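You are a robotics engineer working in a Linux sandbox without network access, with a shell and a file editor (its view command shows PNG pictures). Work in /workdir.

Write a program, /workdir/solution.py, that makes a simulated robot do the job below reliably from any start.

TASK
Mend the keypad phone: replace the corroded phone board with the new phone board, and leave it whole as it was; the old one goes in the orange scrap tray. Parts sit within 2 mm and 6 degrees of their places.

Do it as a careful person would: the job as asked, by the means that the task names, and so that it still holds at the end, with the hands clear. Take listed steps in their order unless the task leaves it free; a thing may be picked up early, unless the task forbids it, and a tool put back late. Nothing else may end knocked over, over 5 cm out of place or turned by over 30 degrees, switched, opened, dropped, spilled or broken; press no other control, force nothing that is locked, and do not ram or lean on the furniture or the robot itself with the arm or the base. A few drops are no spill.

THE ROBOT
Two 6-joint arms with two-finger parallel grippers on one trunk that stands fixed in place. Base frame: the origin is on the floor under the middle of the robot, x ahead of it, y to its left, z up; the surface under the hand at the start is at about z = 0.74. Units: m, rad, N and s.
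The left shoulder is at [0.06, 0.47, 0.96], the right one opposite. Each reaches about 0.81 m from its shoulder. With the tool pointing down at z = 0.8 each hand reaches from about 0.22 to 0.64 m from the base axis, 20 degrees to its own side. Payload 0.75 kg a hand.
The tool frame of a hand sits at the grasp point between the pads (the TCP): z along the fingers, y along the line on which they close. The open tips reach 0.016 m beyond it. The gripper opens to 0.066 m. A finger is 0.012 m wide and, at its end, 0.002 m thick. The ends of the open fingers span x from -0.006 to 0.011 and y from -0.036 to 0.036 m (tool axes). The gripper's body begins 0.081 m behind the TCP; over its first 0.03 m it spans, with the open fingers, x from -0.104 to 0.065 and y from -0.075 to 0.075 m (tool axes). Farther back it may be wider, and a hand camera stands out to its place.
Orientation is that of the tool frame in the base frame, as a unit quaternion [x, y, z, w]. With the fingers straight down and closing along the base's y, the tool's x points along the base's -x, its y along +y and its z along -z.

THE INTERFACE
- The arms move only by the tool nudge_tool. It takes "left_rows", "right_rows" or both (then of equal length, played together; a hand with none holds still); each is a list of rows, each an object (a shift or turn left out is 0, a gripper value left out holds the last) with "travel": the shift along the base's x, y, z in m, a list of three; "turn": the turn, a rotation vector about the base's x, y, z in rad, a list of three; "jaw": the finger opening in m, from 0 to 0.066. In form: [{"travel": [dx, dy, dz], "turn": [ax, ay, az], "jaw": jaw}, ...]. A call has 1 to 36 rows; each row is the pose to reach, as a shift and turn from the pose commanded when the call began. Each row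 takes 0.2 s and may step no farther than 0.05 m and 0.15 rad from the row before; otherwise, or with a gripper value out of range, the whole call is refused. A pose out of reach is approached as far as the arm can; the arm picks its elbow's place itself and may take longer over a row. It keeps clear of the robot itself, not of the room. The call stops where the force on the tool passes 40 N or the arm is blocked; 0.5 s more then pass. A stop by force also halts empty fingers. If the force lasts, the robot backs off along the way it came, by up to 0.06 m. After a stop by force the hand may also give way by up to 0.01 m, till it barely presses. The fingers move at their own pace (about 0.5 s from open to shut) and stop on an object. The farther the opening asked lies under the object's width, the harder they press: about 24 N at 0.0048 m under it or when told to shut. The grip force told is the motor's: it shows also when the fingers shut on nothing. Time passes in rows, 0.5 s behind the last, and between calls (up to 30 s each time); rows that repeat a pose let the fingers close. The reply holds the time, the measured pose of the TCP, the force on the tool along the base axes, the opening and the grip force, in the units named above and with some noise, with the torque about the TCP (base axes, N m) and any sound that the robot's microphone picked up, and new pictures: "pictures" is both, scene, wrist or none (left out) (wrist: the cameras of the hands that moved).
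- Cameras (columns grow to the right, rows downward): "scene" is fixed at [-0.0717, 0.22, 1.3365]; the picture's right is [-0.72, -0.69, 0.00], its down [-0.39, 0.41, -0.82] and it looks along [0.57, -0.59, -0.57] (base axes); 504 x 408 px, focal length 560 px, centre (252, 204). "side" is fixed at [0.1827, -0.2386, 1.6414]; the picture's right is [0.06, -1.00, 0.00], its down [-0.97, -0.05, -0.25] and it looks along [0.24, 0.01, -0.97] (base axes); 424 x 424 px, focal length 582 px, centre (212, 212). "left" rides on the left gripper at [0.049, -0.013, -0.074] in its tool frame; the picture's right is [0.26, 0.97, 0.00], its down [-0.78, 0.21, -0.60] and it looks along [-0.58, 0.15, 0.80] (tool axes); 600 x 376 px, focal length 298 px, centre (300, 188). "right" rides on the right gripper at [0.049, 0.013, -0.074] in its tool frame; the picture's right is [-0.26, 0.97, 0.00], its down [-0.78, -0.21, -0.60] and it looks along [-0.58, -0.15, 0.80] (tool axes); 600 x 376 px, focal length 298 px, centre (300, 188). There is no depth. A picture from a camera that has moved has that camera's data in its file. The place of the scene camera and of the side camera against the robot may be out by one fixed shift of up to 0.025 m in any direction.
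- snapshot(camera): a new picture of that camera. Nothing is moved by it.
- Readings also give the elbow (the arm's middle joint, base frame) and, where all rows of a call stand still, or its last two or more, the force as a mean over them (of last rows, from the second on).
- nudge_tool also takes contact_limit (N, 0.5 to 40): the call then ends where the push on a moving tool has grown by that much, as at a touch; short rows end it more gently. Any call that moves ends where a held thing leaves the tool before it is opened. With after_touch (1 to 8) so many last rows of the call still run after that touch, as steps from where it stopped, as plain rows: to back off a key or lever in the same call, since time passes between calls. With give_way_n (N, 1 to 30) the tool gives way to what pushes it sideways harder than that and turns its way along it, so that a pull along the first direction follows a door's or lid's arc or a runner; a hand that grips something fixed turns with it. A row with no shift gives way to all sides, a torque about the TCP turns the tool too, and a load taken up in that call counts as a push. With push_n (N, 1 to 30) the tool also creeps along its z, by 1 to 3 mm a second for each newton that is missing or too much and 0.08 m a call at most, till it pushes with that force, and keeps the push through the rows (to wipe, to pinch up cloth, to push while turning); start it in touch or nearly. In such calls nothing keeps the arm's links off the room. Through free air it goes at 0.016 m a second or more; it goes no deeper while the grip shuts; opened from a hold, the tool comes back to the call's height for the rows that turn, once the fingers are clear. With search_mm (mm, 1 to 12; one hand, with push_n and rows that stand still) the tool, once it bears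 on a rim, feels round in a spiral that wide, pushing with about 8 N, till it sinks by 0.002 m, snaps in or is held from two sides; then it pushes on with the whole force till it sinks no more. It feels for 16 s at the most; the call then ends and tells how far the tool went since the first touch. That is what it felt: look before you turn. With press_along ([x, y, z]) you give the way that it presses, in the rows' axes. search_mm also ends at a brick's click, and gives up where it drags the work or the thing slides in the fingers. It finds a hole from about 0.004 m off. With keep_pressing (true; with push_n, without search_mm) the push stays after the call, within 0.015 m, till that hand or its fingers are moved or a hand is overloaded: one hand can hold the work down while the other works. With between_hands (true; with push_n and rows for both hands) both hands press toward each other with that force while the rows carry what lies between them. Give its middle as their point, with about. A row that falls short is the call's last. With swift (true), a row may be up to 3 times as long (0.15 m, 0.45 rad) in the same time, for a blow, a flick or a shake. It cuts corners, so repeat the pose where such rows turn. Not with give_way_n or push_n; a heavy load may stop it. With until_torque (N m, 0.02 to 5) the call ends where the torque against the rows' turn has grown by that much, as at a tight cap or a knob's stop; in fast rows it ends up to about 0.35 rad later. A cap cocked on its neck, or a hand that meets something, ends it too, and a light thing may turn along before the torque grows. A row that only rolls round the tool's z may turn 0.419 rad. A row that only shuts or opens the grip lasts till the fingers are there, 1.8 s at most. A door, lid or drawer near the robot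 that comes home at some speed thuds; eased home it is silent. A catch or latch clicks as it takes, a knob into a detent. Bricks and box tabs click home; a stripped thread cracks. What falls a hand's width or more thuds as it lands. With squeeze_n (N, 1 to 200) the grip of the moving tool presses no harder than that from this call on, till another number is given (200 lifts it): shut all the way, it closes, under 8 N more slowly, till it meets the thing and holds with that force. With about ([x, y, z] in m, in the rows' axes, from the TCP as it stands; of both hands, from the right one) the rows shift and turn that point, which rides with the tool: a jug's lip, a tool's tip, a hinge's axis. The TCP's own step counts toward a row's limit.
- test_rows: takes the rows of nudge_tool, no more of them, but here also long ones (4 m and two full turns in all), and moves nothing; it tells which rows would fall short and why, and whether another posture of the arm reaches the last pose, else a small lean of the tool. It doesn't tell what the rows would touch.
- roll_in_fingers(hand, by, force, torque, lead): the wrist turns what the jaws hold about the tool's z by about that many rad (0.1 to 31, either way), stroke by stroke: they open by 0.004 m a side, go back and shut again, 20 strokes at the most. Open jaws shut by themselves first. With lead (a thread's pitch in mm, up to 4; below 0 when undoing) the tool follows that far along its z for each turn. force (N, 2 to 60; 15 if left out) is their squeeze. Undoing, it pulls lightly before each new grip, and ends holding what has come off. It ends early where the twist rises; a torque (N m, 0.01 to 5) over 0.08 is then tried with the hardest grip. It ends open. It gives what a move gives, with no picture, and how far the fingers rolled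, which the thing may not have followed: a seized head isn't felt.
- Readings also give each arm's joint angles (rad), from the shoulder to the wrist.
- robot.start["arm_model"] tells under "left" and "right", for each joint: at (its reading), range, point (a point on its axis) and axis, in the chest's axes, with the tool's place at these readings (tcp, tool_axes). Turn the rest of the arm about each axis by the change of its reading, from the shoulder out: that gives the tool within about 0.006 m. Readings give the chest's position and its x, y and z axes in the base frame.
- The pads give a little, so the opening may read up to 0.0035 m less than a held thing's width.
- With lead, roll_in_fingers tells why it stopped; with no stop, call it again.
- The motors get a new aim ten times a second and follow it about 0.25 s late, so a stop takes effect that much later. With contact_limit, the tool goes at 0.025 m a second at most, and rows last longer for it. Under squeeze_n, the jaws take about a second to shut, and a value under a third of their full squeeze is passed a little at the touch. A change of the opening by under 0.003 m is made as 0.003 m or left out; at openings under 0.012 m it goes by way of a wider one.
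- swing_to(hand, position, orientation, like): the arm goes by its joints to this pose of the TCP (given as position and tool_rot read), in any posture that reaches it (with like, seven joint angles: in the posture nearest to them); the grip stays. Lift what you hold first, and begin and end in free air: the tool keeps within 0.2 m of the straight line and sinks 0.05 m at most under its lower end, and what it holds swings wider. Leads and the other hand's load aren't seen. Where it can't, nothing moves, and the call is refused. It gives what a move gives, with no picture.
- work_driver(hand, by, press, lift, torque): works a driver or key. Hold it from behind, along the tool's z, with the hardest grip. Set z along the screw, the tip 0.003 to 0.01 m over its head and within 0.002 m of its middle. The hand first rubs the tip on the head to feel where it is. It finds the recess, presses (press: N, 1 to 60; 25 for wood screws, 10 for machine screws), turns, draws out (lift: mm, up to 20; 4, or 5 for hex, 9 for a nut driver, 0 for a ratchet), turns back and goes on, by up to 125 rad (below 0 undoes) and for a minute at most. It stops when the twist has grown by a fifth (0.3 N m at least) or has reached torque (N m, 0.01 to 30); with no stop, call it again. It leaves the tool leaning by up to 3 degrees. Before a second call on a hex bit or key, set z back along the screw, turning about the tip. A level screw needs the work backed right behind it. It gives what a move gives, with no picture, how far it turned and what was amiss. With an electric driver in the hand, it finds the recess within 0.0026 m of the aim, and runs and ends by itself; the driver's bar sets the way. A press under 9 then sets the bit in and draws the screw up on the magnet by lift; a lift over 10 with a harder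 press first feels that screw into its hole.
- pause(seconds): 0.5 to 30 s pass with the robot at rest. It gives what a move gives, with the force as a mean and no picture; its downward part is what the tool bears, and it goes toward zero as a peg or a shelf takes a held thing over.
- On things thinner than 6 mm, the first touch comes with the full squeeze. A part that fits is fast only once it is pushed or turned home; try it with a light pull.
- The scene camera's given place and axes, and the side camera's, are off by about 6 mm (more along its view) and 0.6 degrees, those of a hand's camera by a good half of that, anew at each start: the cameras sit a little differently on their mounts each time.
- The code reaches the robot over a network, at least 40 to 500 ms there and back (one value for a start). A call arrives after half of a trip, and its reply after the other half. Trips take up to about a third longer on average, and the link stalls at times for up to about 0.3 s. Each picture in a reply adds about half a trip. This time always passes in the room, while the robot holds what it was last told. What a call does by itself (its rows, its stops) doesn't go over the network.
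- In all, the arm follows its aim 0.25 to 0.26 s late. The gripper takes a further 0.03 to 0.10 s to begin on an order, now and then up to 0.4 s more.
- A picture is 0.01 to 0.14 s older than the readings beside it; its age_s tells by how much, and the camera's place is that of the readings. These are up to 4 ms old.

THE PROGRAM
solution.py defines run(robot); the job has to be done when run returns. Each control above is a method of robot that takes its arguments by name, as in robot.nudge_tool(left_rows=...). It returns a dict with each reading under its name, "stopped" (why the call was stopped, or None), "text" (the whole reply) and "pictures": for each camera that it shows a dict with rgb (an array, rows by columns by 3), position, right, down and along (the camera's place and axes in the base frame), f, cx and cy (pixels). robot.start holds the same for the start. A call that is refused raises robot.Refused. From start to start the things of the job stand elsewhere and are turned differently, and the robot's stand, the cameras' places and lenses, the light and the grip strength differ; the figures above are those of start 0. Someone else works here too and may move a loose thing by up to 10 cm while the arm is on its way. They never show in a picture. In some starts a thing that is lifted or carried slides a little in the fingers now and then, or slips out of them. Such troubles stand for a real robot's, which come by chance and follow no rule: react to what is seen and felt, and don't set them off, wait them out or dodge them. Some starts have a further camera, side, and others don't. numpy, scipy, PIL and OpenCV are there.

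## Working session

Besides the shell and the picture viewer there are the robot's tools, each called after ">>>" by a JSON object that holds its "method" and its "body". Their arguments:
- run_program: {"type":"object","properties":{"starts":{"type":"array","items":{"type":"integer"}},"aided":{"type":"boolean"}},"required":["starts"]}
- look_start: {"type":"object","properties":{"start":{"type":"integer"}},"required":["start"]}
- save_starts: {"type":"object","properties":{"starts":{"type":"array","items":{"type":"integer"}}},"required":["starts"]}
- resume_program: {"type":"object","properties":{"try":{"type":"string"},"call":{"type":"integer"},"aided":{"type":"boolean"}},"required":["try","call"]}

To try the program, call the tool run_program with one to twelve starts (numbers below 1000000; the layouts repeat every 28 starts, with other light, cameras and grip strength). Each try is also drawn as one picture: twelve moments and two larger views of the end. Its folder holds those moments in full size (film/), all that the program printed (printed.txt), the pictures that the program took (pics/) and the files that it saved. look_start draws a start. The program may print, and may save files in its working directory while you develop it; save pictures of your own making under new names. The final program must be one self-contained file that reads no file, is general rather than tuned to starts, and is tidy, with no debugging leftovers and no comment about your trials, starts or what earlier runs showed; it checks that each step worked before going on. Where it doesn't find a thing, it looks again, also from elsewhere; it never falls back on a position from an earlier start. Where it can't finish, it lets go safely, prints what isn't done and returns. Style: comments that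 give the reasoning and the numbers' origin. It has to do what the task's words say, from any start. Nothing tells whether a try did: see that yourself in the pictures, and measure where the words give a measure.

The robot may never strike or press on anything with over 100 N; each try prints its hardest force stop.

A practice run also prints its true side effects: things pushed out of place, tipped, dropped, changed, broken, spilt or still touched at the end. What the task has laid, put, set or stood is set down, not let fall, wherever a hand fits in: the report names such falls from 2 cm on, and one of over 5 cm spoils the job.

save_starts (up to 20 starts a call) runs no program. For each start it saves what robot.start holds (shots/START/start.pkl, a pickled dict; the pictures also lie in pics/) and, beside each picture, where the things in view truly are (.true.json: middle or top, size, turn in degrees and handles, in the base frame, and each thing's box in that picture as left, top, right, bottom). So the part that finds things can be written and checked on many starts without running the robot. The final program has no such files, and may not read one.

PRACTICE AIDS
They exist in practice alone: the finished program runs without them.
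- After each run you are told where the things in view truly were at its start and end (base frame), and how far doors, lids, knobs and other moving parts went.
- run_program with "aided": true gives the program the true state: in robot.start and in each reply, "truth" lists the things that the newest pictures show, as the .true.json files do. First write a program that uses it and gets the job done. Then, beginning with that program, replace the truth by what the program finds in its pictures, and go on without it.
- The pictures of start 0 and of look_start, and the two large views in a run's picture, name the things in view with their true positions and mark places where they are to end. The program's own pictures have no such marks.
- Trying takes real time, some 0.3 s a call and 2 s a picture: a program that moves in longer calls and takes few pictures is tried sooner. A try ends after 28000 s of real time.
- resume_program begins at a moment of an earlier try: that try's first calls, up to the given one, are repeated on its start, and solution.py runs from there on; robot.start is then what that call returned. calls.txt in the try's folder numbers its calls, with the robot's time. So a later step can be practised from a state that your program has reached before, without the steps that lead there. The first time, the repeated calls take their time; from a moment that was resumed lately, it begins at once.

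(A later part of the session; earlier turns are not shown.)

View /workdir/view/a.png

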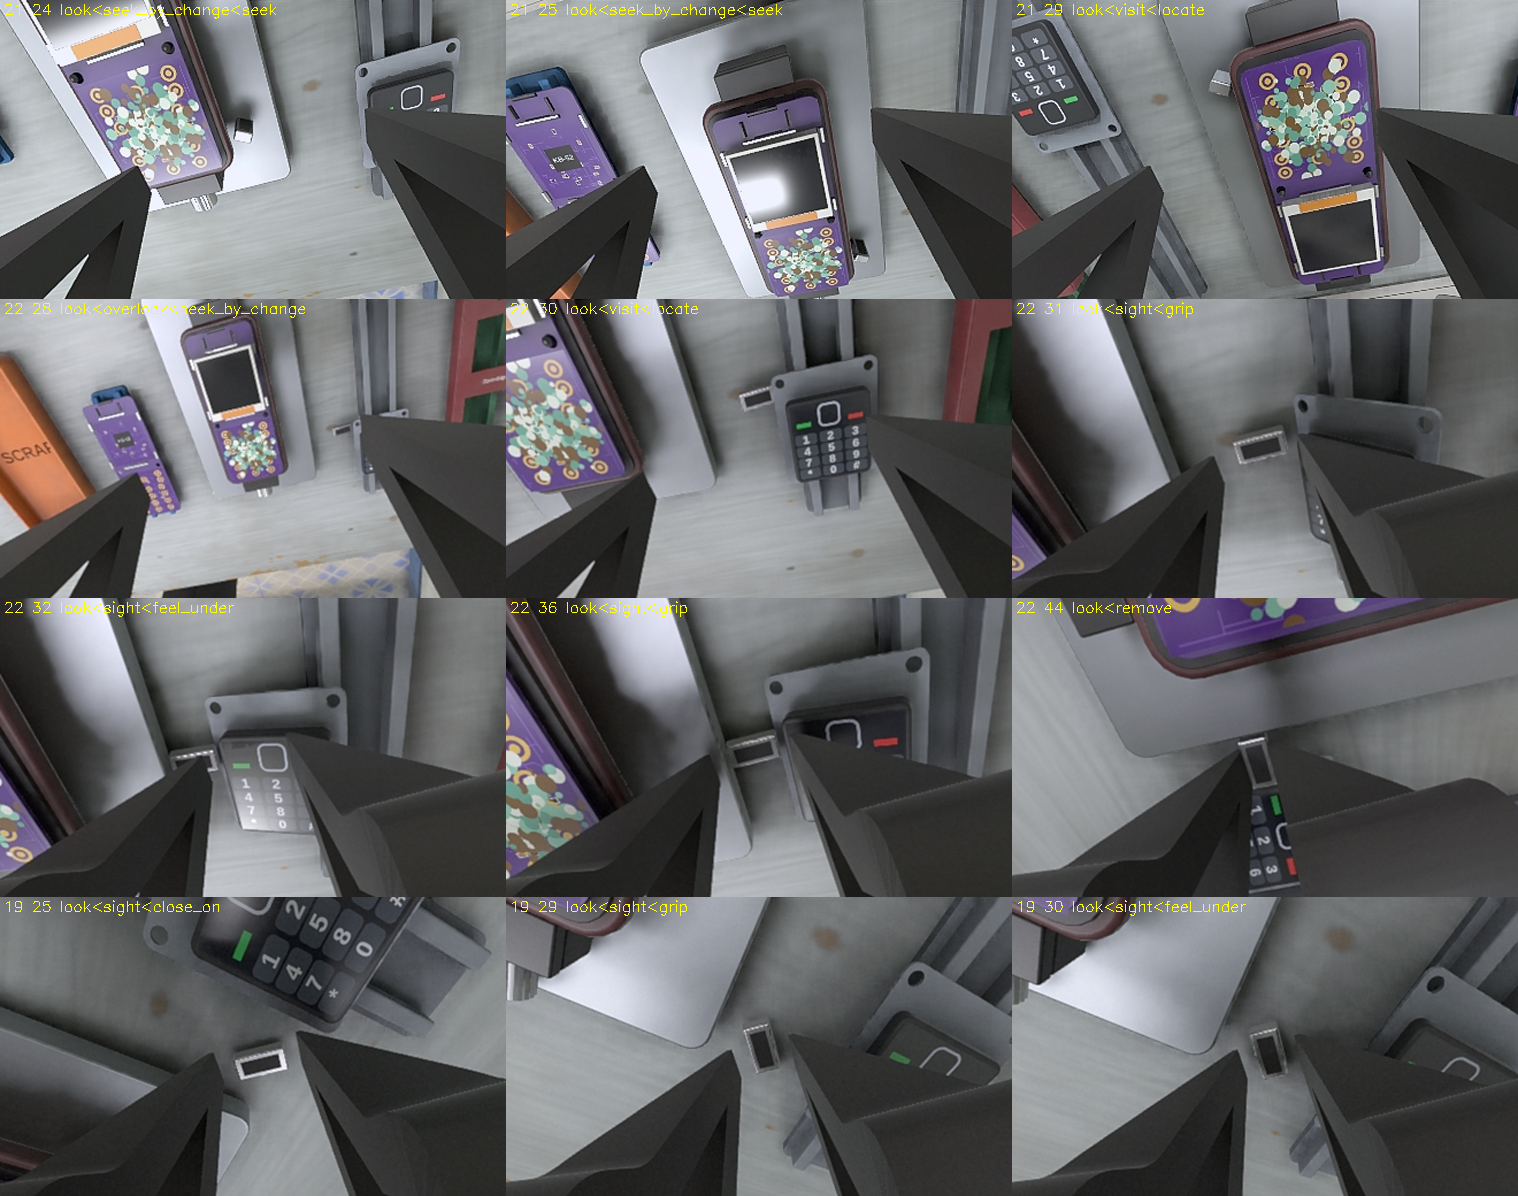

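```bash
cd /workdir; ls; wc -l src/*.py dev_run.py; cat build.sh
```

```text
__pycache__
build.sh
dev_base.py
dev_ctl.py
dev_run.py
dev_x.py
dev_x1.py
dev_x2.py
dev_x3.py
dev_x4.py
dev_x5.py
dev_x6.py
pics
runs
shots
solution.py
src
src_v1
src_v2
src_v3
src_v4
start0
tools
view
  266 src/arm.py
  130 src/bench.py
  316 src/geom.py
  718 src/job.py
  239 src/models.py
   56 src/models0.py
  152 dev_run.py
 1877 total
#!/bin/bash
cd /workdir
cat src/geom.py src/arm.py src/models.py src/bench.py src/job.py dev_run.py > solution.py
[ -n "$1" ] && echo "$1" >> solution.py
python3 -m py_compile solution.py && python3 -m pyflakes solution.py 2>/dev/null | head
```

```bash
cd /workdir; cat src/geom.py src/arm.py
```

```text
import copy
import functools
import math

import cv2
import numpy as np
from scipy import ndimage, special
from scipy.spatial.transform import Rotation

MM = 0.001
DEG = math.pi / 180


# ---------------------------------------------------------------- frames
# A pose is a 4 x 4 matrix. "a_b" is frame b as seen from frame a.

def pose(shift=(0, 0, 0), turn=(0, 0, 0)):
    """The pose with this origin and this rotation vector."""
    out = np.eye(4)
    out[:3, :3] = Rotation.from_rotvec(turn).as_matrix()
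    out[:3, 3] = shift
    return out


def at_mm(x=0.0, y=0.0, z=0.0, yaw=0.0):
    return pose((x * MM, y * MM, z * MM), (0, 0, yaw))


def inv(a_b):
    out = np.eye(4)
    out[:3, :3] = a_b[:3, :3].T
    out[:3, 3] = -a_b[:3, :3].T @ a_b[:3, 3]
    return out


def carry(a_b, points):
    return np.asarray(points) @ a_b[:3, :3].T + a_b[:3, 3]


def turn_of(a_b):
    return Rotation.from_matrix(a_b[:3, :3]).as_rotvec()


def yaw_of(a_b):
    return math.atan2(a_b[1, 0], a_b[0, 0])


def six(a_b):
    return np.r_[a_b[:3, 3], turn_of(a_b)]


def spread(xy, z, tilt, yaw):
    """Standard deviations of a pose in its own axes, from mm and degrees."""
    return np.array([xy * MM, xy * MM, z * MM, tilt * DEG, tilt * DEG, yaw * DEG])


# ---------------------------------------------------------------- edge models
# Colour weights: the weighted sum of r, g, b is higher inside an outline than
# outside. Differences of channels ignore shadows and glare on grey things.
RED = (1.0, -0.5, -0.5)
PURPLE = (0.3, -1.0, 0.7)
GOLD = (0.6, 0.4, -1.0)
GREEN = (-0.6, 1.0, -0.4)
BLUE = (-1.0, 0.2, 0.8)
ORANGE = (1.0, 0.0, -1.0)
LIGHT = (1 / 3, 1 / 3, 1 / 3)
DARK = (-1 / 3, -1 / 3, -1 / 3)
EITHER = (0.3, 0.4, 0.3)  # for bare metal, which is lighter or darker as the lamp falls

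# An edge model is an array with a row for each sample point: place (3),
# outward normal (3), depth of the wall under the edge, colour weights (3),
# direction of the edge (3).
PLACE, NORMAL, WALL, COLOUR, RUN = slice(0, 3), slice(3, 6), 6, slice(7, 10), slice(10, 13)
ONLY_FAR = -1.0  # as a wall depth: use the edge only where its wall is hidden


def edge_rows(points, normals, z, colour, wall):
    n = len(points)
    normals = np.c_[normals, np.zeros(n)]
    return np.c_[np.asarray(points) * MM, np.full(n, z * MM), normals, np.full(n, wall * MM),
                 np.tile(colour, (n, 1)), np.cross((0, 0, 1), normals)]


def slanted(a, b, outward, colour, count):
    """An edge between two points in space (mm)."""
    a, b = np.array(a, float) * MM, np.array(b, float) * MM
    points = a + np.outer((np.arange(count) + 0.5) / count, b - a)
    rest = np.r_[outward, 0, colour, (b - a) / np.linalg.norm(b - a)]
    return np.c_[points, np.tile(rest, (count, 1))]


def line(a, b, z, colour, wall=0.0, step=1.5):
    """A level edge from a to b (mm), with the coloured side on its left."""
    a, b = np.array(a, float), np.array(b, float)
    length = np.linalg.norm(b - a)
    n = max(2, round(length / step))
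    points = a + np.outer((np.arange(n) + 0.5) / n, b - a)
    normal = np.array([b[1] - a[1], a[0] - b[0]]) / length
    return edge_rows(points, np.tile(normal, (n, 1)), z, colour, wall)


def box(x0, x1, y0, y1, z, colour, wall=0.0, corner=0.7, step=1.5, sides="NRFL", hole=False):
    """The straight sides (Near, Right, Far, Left) of a rectangle or of a hole."""
    c = corner
    ends = {"N": ((x0, y1 - c), (x0, y0 + c)), "R": ((x0 + c, y0), (x1 - c, y0)),
            "F": ((x1, y0 + c), (x1, y1 - c)), "L": ((x1 - c, y1), (x0 + c, y1))}
    order = -1 if hole else 1
    return np.vstack([line(*ends[s][::order], z, colour, wall, step) for s in sides])


def ring(x, y, radius, z, colour, wall=0.0, count=10, hole=False):
    angle = np.arange(count) * 2 * math.pi / count
    out = np.c_[np.cos(angle), np.sin(angle)]
    return edge_rows((x, y) + radius * out, -out if hole else out, z, colour, wall)


def moved(edges, a_b):
    out = edges.copy()
    out[:, PLACE] = carry(a_b, edges[:, PLACE])
    for columns in (NORMAL, RUN):
        out[:, columns] = edges[:, columns] @ a_b[:3, :3].T
    return out


def outlines_from(eye, edges):
    """Where the model's colours end as seen from this point, and which points count."""
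    place = edges[:, PLACE].copy()
    sight = eye - place
    facing = np.sum(sight * edges[:, NORMAL], 1) / np.linalg.norm(sight, axis=1)
    # A wall that faces the camera carries the colour down to its foot.
    place[:, 2] -= np.where(facing > 0, np.maximum(edges[:, WALL], 0), 0)
    return place, (edges[:, WALL] >= 0) | (facing < 0.03)


# ---------------------------------------------------------------- pictures

class View:
    """One picture, and a mask of what the fingers and their load hide in it."""

    def __init__(self, picture):
        self.rgb = np.array(picture["rgb"], np.float32)
        self.f = picture["f"]
        self.centre = np.array([picture["cx"], picture["cy"]])
        self.hidden = np.zeros(self.rgb.shape[:2], np.uint8)

    def project(self, points):
        return self.centre + self.f * points[..., :2] / np.maximum(points[..., 2:], 1e-3)

    def sample(self, pixels, image=None):
        """Values at these places; the middle of the first pixel is (0.5, 0.5)."""
        grid = (pixels - 0.5).astype(np.float32)
        return cv2.remap(self.rgb if image is None else image, grid[..., 0], grid[..., 1],
                         cv2.INTER_LINEAR, borderMode=cv2.BORDER_REPLICATE)

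    def shows(self, pixels):
        rows, columns = self.hidden.shape
        u, v = np.floor(pixels).astype(int).T
        inside = (u >= 3) & (u < columns - 3) & (v >= 3) & (v < rows - 3)
        return inside & (self.hidden[v.clip(0, rows - 1), u.clip(0, columns - 1)] == 0)

    def outline(self, points, margin=3):
        """Mask of the convex hull of points that are given in the camera's frame."""
        mask = np.zeros_like(self.hidden)
        pixels = np.round(self.project(points).clip(-4000, 4000)).astype(np.int32)
        hull = cv2.convexHull(pixels)
        cv2.fillConvexPoly(mask, hull, 1)
        if margin:
            cv2.polylines(mask, [hull], True, 1, 2 * margin)
        return mask

    def changes_since(self, earlier, count=3):
        """Lines of sight to where the picture differs most from one taken at about the same place."""
        now, then = (cv2.GaussianBlur(view.rgb, (0, 0), 0.7) for view in (self, earlier))
        shown = 1 - cv2.dilate(self.hidden, np.ones((9, 9)), borderValue=1)
        warp = np.eye(3, dtype=np.float32)
        for blur in (15, 3):
            warp = cv2.findTransformECC(now.mean(2), then.mean(2), warp, cv2.MOTION_HOMOGRAPHY,
                                        (cv2.TERM_CRITERIA_COUNT, 25, 0), shown, blur)[1]
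        then = cv2.warpPerspective(then, warp, shown.shape[::-1], flags=cv2.INTER_LINEAR | cv2.WARP_INVERSE_MAP,
                                   borderMode=cv2.BORDER_REPLICATE)
        # Only what no shift of a pixel explains counts.
        near = np.ones((3, 3))
        excess = np.maximum(now - cv2.dilate(then, near), cv2.erode(then, near) - now).max(2)
        change = cv2.GaussianBlur((excess - 3).clip(0, 25) * shown, (0, 0), 5)
        sights = []
        for _ in range(count):
            peak = cv2.minMaxLoc(change)[3]
            sights.append(np.r_[(np.add(peak, 0.5) - self.centre) / self.f, 1])
            cv2.circle(change, peak, 18, 0, -1)
        return sights

    def from_above(self, cam_plane, half, cell):
        """A square of a plane as seen from above (rows along x), and where it shows."""
        ticks = np.arange(-half, half + 1) * cell
        grid = np.stack([*np.meshgrid(ticks, ticks, indexing="ij"), np.zeros((len(ticks),) * 2)], -1)
        pixels = self.project(carry(cam_plane, grid)).clip(-9, 9999)
        blur = 0.4 * cell * self.f / np.linalg.norm(cam_plane[:3, 3])
        picture = self.sample(pixels, cv2.GaussianBlur(self.rgb, (0, 0), blur))
        return picture, self.shows(pixels.reshape(-1, 2)).reshape(grid.shape[:2])

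    def search(self, edges, guess, span, turn, cell, count=4):
        """The best matches of a level model within span and turn of the guess."""
        level = np.median(edges[:, 2])
        edges = edges[::math.ceil(len(edges) / 160)]
        radius = np.linalg.norm(edges[:, :2], axis=1).max()
        reach, rim = math.ceil(span / cell), math.ceil((radius + 0.03) / cell)
        picture, shown = self.from_above(guess @ pose((0, 0, level)), reach + rim, cell)
        shown = cv2.erode(shown.astype(np.float32), np.ones((3, 3)))

        @functools.cache
        def response(colour, sector):
            """Near 1 by an edge of this colour and direction, near 0 in clutter."""
            signal = picture @ np.array(colour, np.float32)
            dx, dy = (cv2.Sobel(signal, -1, k, 1 - k, scale=-1 / 8) for k in (0, 1))
            cos, sin = math.cos(sector * math.pi / 8), math.sin(sector * math.pi / 8)
            fall = dx * cos + dy * sin
            fall = (abs(fall) if colour == EITHER else fall) - abs(dy * cos - dx * sin)
            edge = cv2.dilate(((fall - 1) / 6).clip(0, 1) * shown, np.ones((3, 3)))
            return (cv2.blur(edge, (3, 3)) - 0.7 * cv2.blur(edge, (17, 17))) * shown

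        eye = inv(guess)[:3, 3]
        size = 2 * reach + 1
        best, best_yaw = np.full((size, size), -1.0), np.zeros((size, size))
        for yaw in np.linspace(-turn, turn, 2 * math.ceil(turn * radius / cell / 2) + 1):
            turned = moved(edges, at_mm(yaw=yaw))
            place, usable = outlines_from(eye, turned)
            # Each point is carried along its line of sight into the rectified plane.
            flat = eye[:2] + (place - eye)[:, :2] * ((eye[2] - level) / (eye[2] - place[:, 2:]))
            corners = rim + np.round(flat / cell).astype(int).clip(-rim, rim)
            sectors = np.round(np.arctan2(turned[:, 4], turned[:, 3]) * 8 / math.pi) % 16
            total, seen = np.zeros((2, size, size), np.float32)
            for k in np.flatnonzero(usable):
                window = tuple(slice(c, c + size) for c in corners[k])
                total += response(tuple(turned[k, COLOUR]), sectors[k])[window]
                seen += shown[window]
            score = total / (0.6 * seen + 0.4 * usable.sum())
            best_yaw[score > best] = yaw
            best = np.maximum(best, score)
        matches = []
        for _ in range(count):
            i, j = np.unravel_index(best.argmax(), best.shape)
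            shift = ((i - reach) * cell, (j - reach) * cell, 0)
            matches.append(guess @ pose(shift, (0, 0, best_yaw[i, j])))
            best[max(i - 4, 0):i + 5, max(j - 4, 0):j + 5] = -1
        return matches

    def find_edges(self, edges, cam_thing, reach):
        """Seek each visible model point along its normal, within reach pixels.

        Gives the indices of the visible points, their places, their normals in
        the picture, the found places along these normals and the contrasts.
        """
        place, usable = outlines_from(inv(cam_thing)[:3, 3], edges)
        in_cam = carry(cam_thing, place)
        pixel = self.project(in_cam)
        index = np.flatnonzero(usable & (in_cam[:, 2] > 0.02) & self.shows(pixel))
        place, pixel, normal3 = place[index], pixel[index], edges[index, NORMAL]
        if len(index) == 0:
            return index, place, pixel, np.zeros(0), np.zeros(0)
        tangent = self.project(carry(cam_thing, place + 1e-4 * edges[index, RUN])) - pixel
        tangent /= np.linalg.norm(tangent, axis=1, keepdims=True)
        normal = tangent[:, ::-1] * (1, -1)
        outward = self.project(carry(cam_thing, place + 1e-4 * normal3)) - pixel
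        normal *= np.sign(np.sum(normal * outward, 1, keepdims=True))
        steps = np.arange(-reach - 3, reach + 3.01, 0.5)
        lines = pixel[:, None] + steps[:, None] * normal[:, None]
        rgb = sum(self.sample(lines + k * tangent[:, None]) for k in (-1, 0, 1)) / 3
        signal = np.einsum("nsc,nc->ns", rgb, edges[index, COLOUR])
        # The fall of the signal per pixel, smoothed over about the lens's blur.
        fall = -2 * ndimage.gaussian_filter1d(signal, 1.4, axis=1, order=1, mode="nearest")
        either = np.all(edges[index, COLOUR] == EITHER, 1)
        fall[either] = abs(fall[either])
        peak = (fall[:, 1:-1] >= fall[:, :-2]) & (fall[:, 1:-1] > fall[:, 2:])
        near = np.exp(-0.5 * (steps[1:-1] / (0.7 * reach)) ** 2) * (abs(steps[1:-1]) <= reach)
        merit = np.sqrt(fall[:, 1:-1].clip(0)) * peak * near
        best = merit.argmax(1) + 1
        rows = np.arange(len(index))
        before, top, after = (fall[rows, best + k] for k in (-1, 0, 1))
        bend = np.minimum(before - 2 * top + after, -1e-6)
        offset = steps[best] + 0.25 * ((before - after) / bend).clip(-1, 1)
        contrast = np.where(merit.max(1) > 0, top, 0)
        return index, place, normal, np.sum(normal * pixel, 1) + offset, contrast

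    def fit(self, edges, guess, doubt, reaches=(8, 5, 3, 2, 2)):
        """Fit a model's pose in the camera's frame; guess and doubt are the prior."""
        cam_thing = guess
        prior = np.diag(1 / doubt ** 2)
        for reach in reaches:
            index, place, normal, found, contrast = self.find_edges(edges, cam_thing, reach)
            if len(index) < 8:
                return Fit(cam_thing, 0, len(index), doubt)
            # Grain gives falls of up to about 1.5 grey levels per pixel.
            trust = ((contrast - 1.5) / 4).clip(0, 1)
            for scale in np.geomspace(reach, max(0.5, reach / 5), 4):
                in_cam = carry(cam_thing, place)
                miss = found - np.sum(normal * self.project(in_cam), 1)
                push = self.f / in_cam[:, 2:] * np.c_[
                    normal, -np.sum(normal * in_cam[:, :2], 1) / in_cam[:, 2]]
                push = push @ cam_thing[:3, :3]
                jacobian = np.c_[push, np.cross(place, push)]
                # Neighbouring points err alike, so each counts as good to 1 pixel.
                weight = trust / (1 + (miss / scale) ** 2) ** 2
                information = jacobian.T @ (weight[:, None] * jacobian) + prior
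                pull = jacobian.T @ (weight * miss) - prior @ six(inv(guess) @ cam_thing)
                step = np.linalg.solve(information, pull)
                cam_thing = cam_thing @ pose(step[:3], step[3:])
        hits = int(np.sum((abs(miss) < 1.0) & (trust > 0.3)))
        return Fit(cam_thing, hits, len(index), np.sqrt(np.diag(np.linalg.inv(information))))


class Fit:
    """A fitted pose, how many of the visible model points agree, and its doubt."""

    def __init__(self, cam_thing, hits, visible, doubt):
        self.pose, self.hits, self.doubt = cam_thing, hits, doubt
        self.share = hits / max(visible, 1)


# ---------------------------------------------------------------- the arm
# The hand frame has its origin between the ends of the fingers. With the
# fingers down its axes are the base's: x ahead, y along the jaws, z up.
TOOL_HAND = pose((0.0035, 0, 0.016), (0, math.pi, 0))
OPEN = 0.066
JOINTS = [0, 1, 3, 4, 5, 6]  # the third of the seven readings is no real joint
LIFT, ELBOW, ROLL = 1, 2, 5

# Friction holds each joint until its aim is this far away (rad), and each new
# aim scatters by the second amount; both come from stepping single joints.
STICTION = np.array([2.55, 0, 0, 2.9, 2.6, 3.0]) * 1e-3
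SCATTER = np.array([1.5, 2.8, 3.3, 2.4, 3.1, 3.0]) * 1e-3
ENCODER_STEP = 1.53e-3
# The friction and the sag of shoulder and elbow grow with the lever on which the
# hand's weight acts (rad per m); fitted to some hundred moves over the table.
LOADED_STICTION, SAG = 0.027, 0.04


class Mishap(Exception):
    """A step did not work; it may be tried again."""


class Blocked(Mishap):
    """Something is in the way of the fingers."""


def gap(a, b):
    """Shift and turn, in the base's axes, that lead from pose a to pose b."""
    return np.r_[b[:3, 3] - a[:3, 3], turn_of(b @ inv(a))]


def shifted(a, step):
    """Pose a after a shift (and turn) in the base's axes."""
    out = a.copy()
    out[:3, 3] += step[:3]
    if len(step) == 6:
        out[:3, :3] = Rotation.from_rotvec(step[3:]).as_matrix() @ a[:3, :3]
    return out


def raised(a, height):
    return shifted(a, (0, 0, height))


class Arm:
    """The right arm, driven so that the fingers come to rest where they are sent."""

    def __init__(self, robot):
        self.robot = robot
        self.reply = robot.start
        model, chest = robot.start["arm_model"]["right"], robot.start["chest position"]
        self.zero = np.array(model["at"])[JOINTS]
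        self.points = np.array(model["point"])[JOINTS] + chest
        self.axes = np.array(model["axis"])[JOINTS]
        self.limits = np.array(model["range"])[JOINTS]
        axes = Rotation.from_matrix(np.array(model["tool_axes"]).T)
        self.zero_hand = pose(np.add(model["tcp"], chest), axes.as_rotvec()) @ TOOL_HAND
        # The joint angles at which the present command would leave no friction.
        self.aim, self.aim_variance = self.joints(), np.full(6, 1e-4)
        self.sounds = []
        # The turn from the hand's attitude as read to its true one. It comes from
        # errors of the joints, so it is kept in axes that turn with the first one.
        self.lean = Rotation.identity()

    def joints(self):
        return np.array(self.reply["right_joint angles"])[JOINTS]

    def read(self):
        turn = Rotation.from_quat(self.reply["right_tool_rot"]).as_rotvec()
        return pose(self.reply["right_position"], turn) @ TOOL_HAND

    def hand(self):
        return shifted(self.read(), np.r_[0, 0, 0, self.swing().apply(self.lean.as_rotvec())])

    def swing(self):
        return Rotation.from_rotvec((0, 0, self.joints()[0]))

    def correct(self, turn):
        """Note that the hand is truly turned by this much more, about the base's axes."""
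        self.lean = Rotation.from_rotvec(self.swing().inv().apply(turn)) * self.lean

    def width(self):
        return self.reply["right_width"]

    def force(self):
        return np.array(self.reply.get("right_mean force", self.reply["right_ft_force"]))

    def bearing(self):
        """The upward force that the shoulder's lift motor shows, with its friction."""
        lever = self.forward(self.joints())[1][:, LIFT]
        return lever @ np.r_[self.force(), self.reply["right_ft_torque"]] / lever[2]

    def arc(self):
        """The shift of the hand per unit of rise when the lift joint moves alone."""
        lever = self.forward(self.joints())[1][:3, LIFT]
        return lever / lever[2]

    def forward(self, joints):
        """The hand's pose at these joint angles, and its Jacobian."""
        chain, axes, points = np.eye(4), [], []
        for point, axis, angle in zip(self.points, self.axes, joints - self.zero):
            axes.append(chain[:3, :3] @ axis)
            points.append(carry(chain, point))
            chain = chain @ pose(point, axis * angle) @ pose(-point)
        hand = chain @ self.zero_hand
        return hand, np.r_[np.cross(axes, hand[:3, 3] - np.array(points)).T, np.array(axes).T]

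    def stiction(self, joints):
        return STICTION + LOADED_STICTION * abs(self.forward(joints)[1][2])

    def command(self, aim):
        """The pose of the tool that has to be asked for so that it sags to this aim."""
        return self.forward(aim + SAG * self.forward(aim)[1][2])[0] @ inv(TOOL_HAND)

    def inverse(self, goal, joints):
        for _ in range(3):
            hand, jacobian = self.forward(joints)
            joints = joints + np.linalg.solve(jacobian, gap(hand, goal))
        return joints

    def solve(self, goal):
        """The joint angles for a pose, with the wrist's roll within half a turn; None if out of reach."""
        joints, now = self.joints(), self.hand()
        joints[ROLL] -= yaw_of(goal) - yaw_of(now)
        begin, goal = self.forward(joints)[0], shifted(self.forward(self.joints())[0], gap(now, goal))
        for share in (0.25, 0.5, 0.75, 1, 1):
            joints = self.inverse(shifted(begin, share * gap(begin, goal)), joints)
        joints[ROLL] = (joints[ROLL] + math.pi) % (2 * math.pi) - math.pi
        free = np.all((joints > self.limits[:, 0] + 0.05) & (joints < self.limits[:, 1] - 0.05))
        # With the elbow straighter than 0.7 rad the hand no longer follows well.
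        if free and joints[ELBOW] > 0.7 and np.linalg.norm(gap(self.forward(joints)[0], goal)) < 1 * MM:
            return joints
        return None

    def within_reach(self, goal):
        """The pose itself or, if it is too far, the same with the wrist leaning in."""
        inward = np.cross(goal[:3, 3] - self.points[0], (0, 0, 1))
        for angle in range(0, 33, 2):
            leaning = shifted(goal, np.r_[0, 0, 0, angle * DEG * inward / np.linalg.norm(inward)])
            if self.solve(leaning) is not None:
                return leaning
        raise Mishap("the hand does not reach its goal")

    def roll_to(self, angle):
        """Turn the last joint alone; it cannot pass the half turn, so no short cut."""
        step = np.eye(6)[ROLL] * (angle - self.aim[ROLL]) / 2
        count = math.ceil(abs(step[ROLL]) / 0.14)
        for _ in range(2):
            self.send([self.aim + step * (k + 1) / count for k in (*range(count), count - 1)])

    def send(self, aims, jaw=None, touching=False, **options):
        """Play these joint aims as rows, and update the estimate of the aim."""
        before, origin = self.joints(), self.command(self.aim)
        rows = []
        for aim in aims:
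            step = gap(origin, self.command(aim))
            rows.append({"travel": step[:3].tolist(), "turn": step[3:].tolist()})
            if jaw is not None:
                rows[-1]["jaw"] = float(np.clip(jaw, 0, OPEN))
        self.reply = self.robot.nudge_tool(right_rows=rows, pictures="none", **options)
        if self.reply.get("heard"):
            self.sounds.append(self.reply["heard"])
        # A long move changes the sag by about 0.4 % of its length.
        self.aim_variance += 2e-4 ** 2 + (0.004 * np.linalg.norm(aims[-1] - self.aim)) ** 2
        self.aim = aims[-1]
        if self.reply["stopped"] or "out of reach" in self.reply["text"]:
            self.aim, self.aim_variance = self.joints(), np.full(6, 1e-4)
        elif not touching:
            self.learn_aim(self.joints() - before)
        if self.reply["stopped"]:
            raise Blocked("a move was " + self.reply["stopped"])

    def learn_aim(self, went):
        """A Kalman filter for each joint's aim.

        A joint that moved trails its aim by its stiction. One that stood still
        only tells that its aim is no farther than that, which cuts off the
        tail of the estimate.
        """
        slack, moved = self.aim - self.joints(), abs(went) > ENCODER_STEP / 2
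        side = np.sign(np.where(moved, went, slack))
        sigma = np.sqrt(self.aim_variance + (1.35 * SCATTER) ** 2)
        excess = (side * slack - self.stiction(self.joints()) - ~moved * ENCODER_STEP / 2) / sigma
        tail = math.sqrt(2 / math.pi) / special.erfcx(excess.clip(-20) / math.sqrt(2))
        self.aim = self.aim - side * np.where(moved, excess, tail) * self.aim_variance / sigma
        self.aim_variance *= 1 - np.where(moved, 1, tail * (tail - excess)) * self.aim_variance / sigma ** 2

    def path(self, goal, pace):
        """Joint aims along a straight line, each leading its joint by the stiction."""
        step = gap(self.hand(), goal)
        joints = self.joints()
        begin = self.forward(joints)[0]
        count = math.ceil(max(np.linalg.norm(step[:3]) / pace, np.linalg.norm(step[3:]) / 0.08, 1))
        count = min(count, 32)
        aims = []
        for k in range(1, count + 1):
            last, joints = joints, self.inverse(shifted(begin, step * k / count), joints)
            lead = ((joints - last) * count / SCATTER / 2).clip(-1, 1)
            aims.append(joints + lead * self.stiction(joints))
        return aims

    def move(self, goal, pace=0.025, **options):
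        aims = self.path(goal, pace)
        self.send(aims + aims[-1:] * 2, **options)

    def settle(self, goal, xy=0.5 * MM, z=1.5 * MM, turn=0.6 * DEG, along=(0, 0, 1), tries=12):
        """Creep up to a pose, moving only those joints that are worth their scatter.

        The hand may end up to z higher or lower, on the line of direction along.
        """
        scale = np.eye(6)
        scale[:2, 2] = -np.array(along[:2])
        scale /= np.array([xy, xy, z, turn, turn, turn])[:, None]
        for _ in range(tries):
            if self.bearing() > 6:
                raise Blocked("the hand bears on something")
            error = scale @ gap(self.hand(), goal)
            if np.all(abs(error) <= 1):
                break
            joints = self.joints()
            jacobian = scale @ self.forward(joints)[1]
            risk = np.sum((0.6 * SCATTER * jacobian) ** 2, 0)
            best = (math.inf, None)
            for code in range(1, 64):
                used = (code >> np.arange(6)) & 1 == 1
                step = np.zeros(6)
                step[used] = np.linalg.lstsq(jacobian[:, used], error, rcond=None)[0]
                cost = np.sum((error - jacobian @ step) ** 2) + risk[used].sum()
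                best = min(best, (cost, step), key=lambda pair: pair[0])
            step = best[1]
            self.send([joints + step + np.sign(step) * (self.stiction(joints) - 0.7 * SCATTER)] * 2)

    def sink(self, depth):
        """Aim this far under the hand by the lift joint alone.

        Friction holds the other joints, so the hand keeps to one known arc.
        """
        aim = self.joints()
        step = -depth / self.forward(aim)[1][2, LIFT]
        aim[LIFT] += step + np.sign(step) * self.stiction(aim)[LIFT]
        self.send([aim] * 3, touching=True)

    def deepen(self, depth):
        """Lower the aim farther along that arc."""
        step = -depth / self.forward(self.aim)[1][2, LIFT]
        self.send([self.aim + step * np.eye(6)[LIFT]] * 3, touching=True)

    def press(self, depth):
        """Lower the aim straight down; on something firm each mm adds about 1.6 N."""
        self.send([self.inverse(raised(self.forward(self.aim)[0], -depth), self.aim)] * 3, touching=True)

    def slide(self, shift):
        """Aim sideways, while the lift joint keeps up its pressure."""
        joints = self.joints()
        step = np.linalg.solve(self.forward(joints)[1], np.r_[shift[:2], 0, 0, 0, 0])
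        aim = joints + step + (step / SCATTER).clip(-1, 1) * self.stiction(joints)
        aim[LIFT] = self.aim[LIFT] + step[LIFT]
        self.send([aim] * 3, touching=True)

    def relax(self):
        self.send([self.joints()] * 2, touching=True)

    def jaws(self, opening, **options):
        self.send([self.aim] * 6, jaw=opening, touching=True, **options)
```

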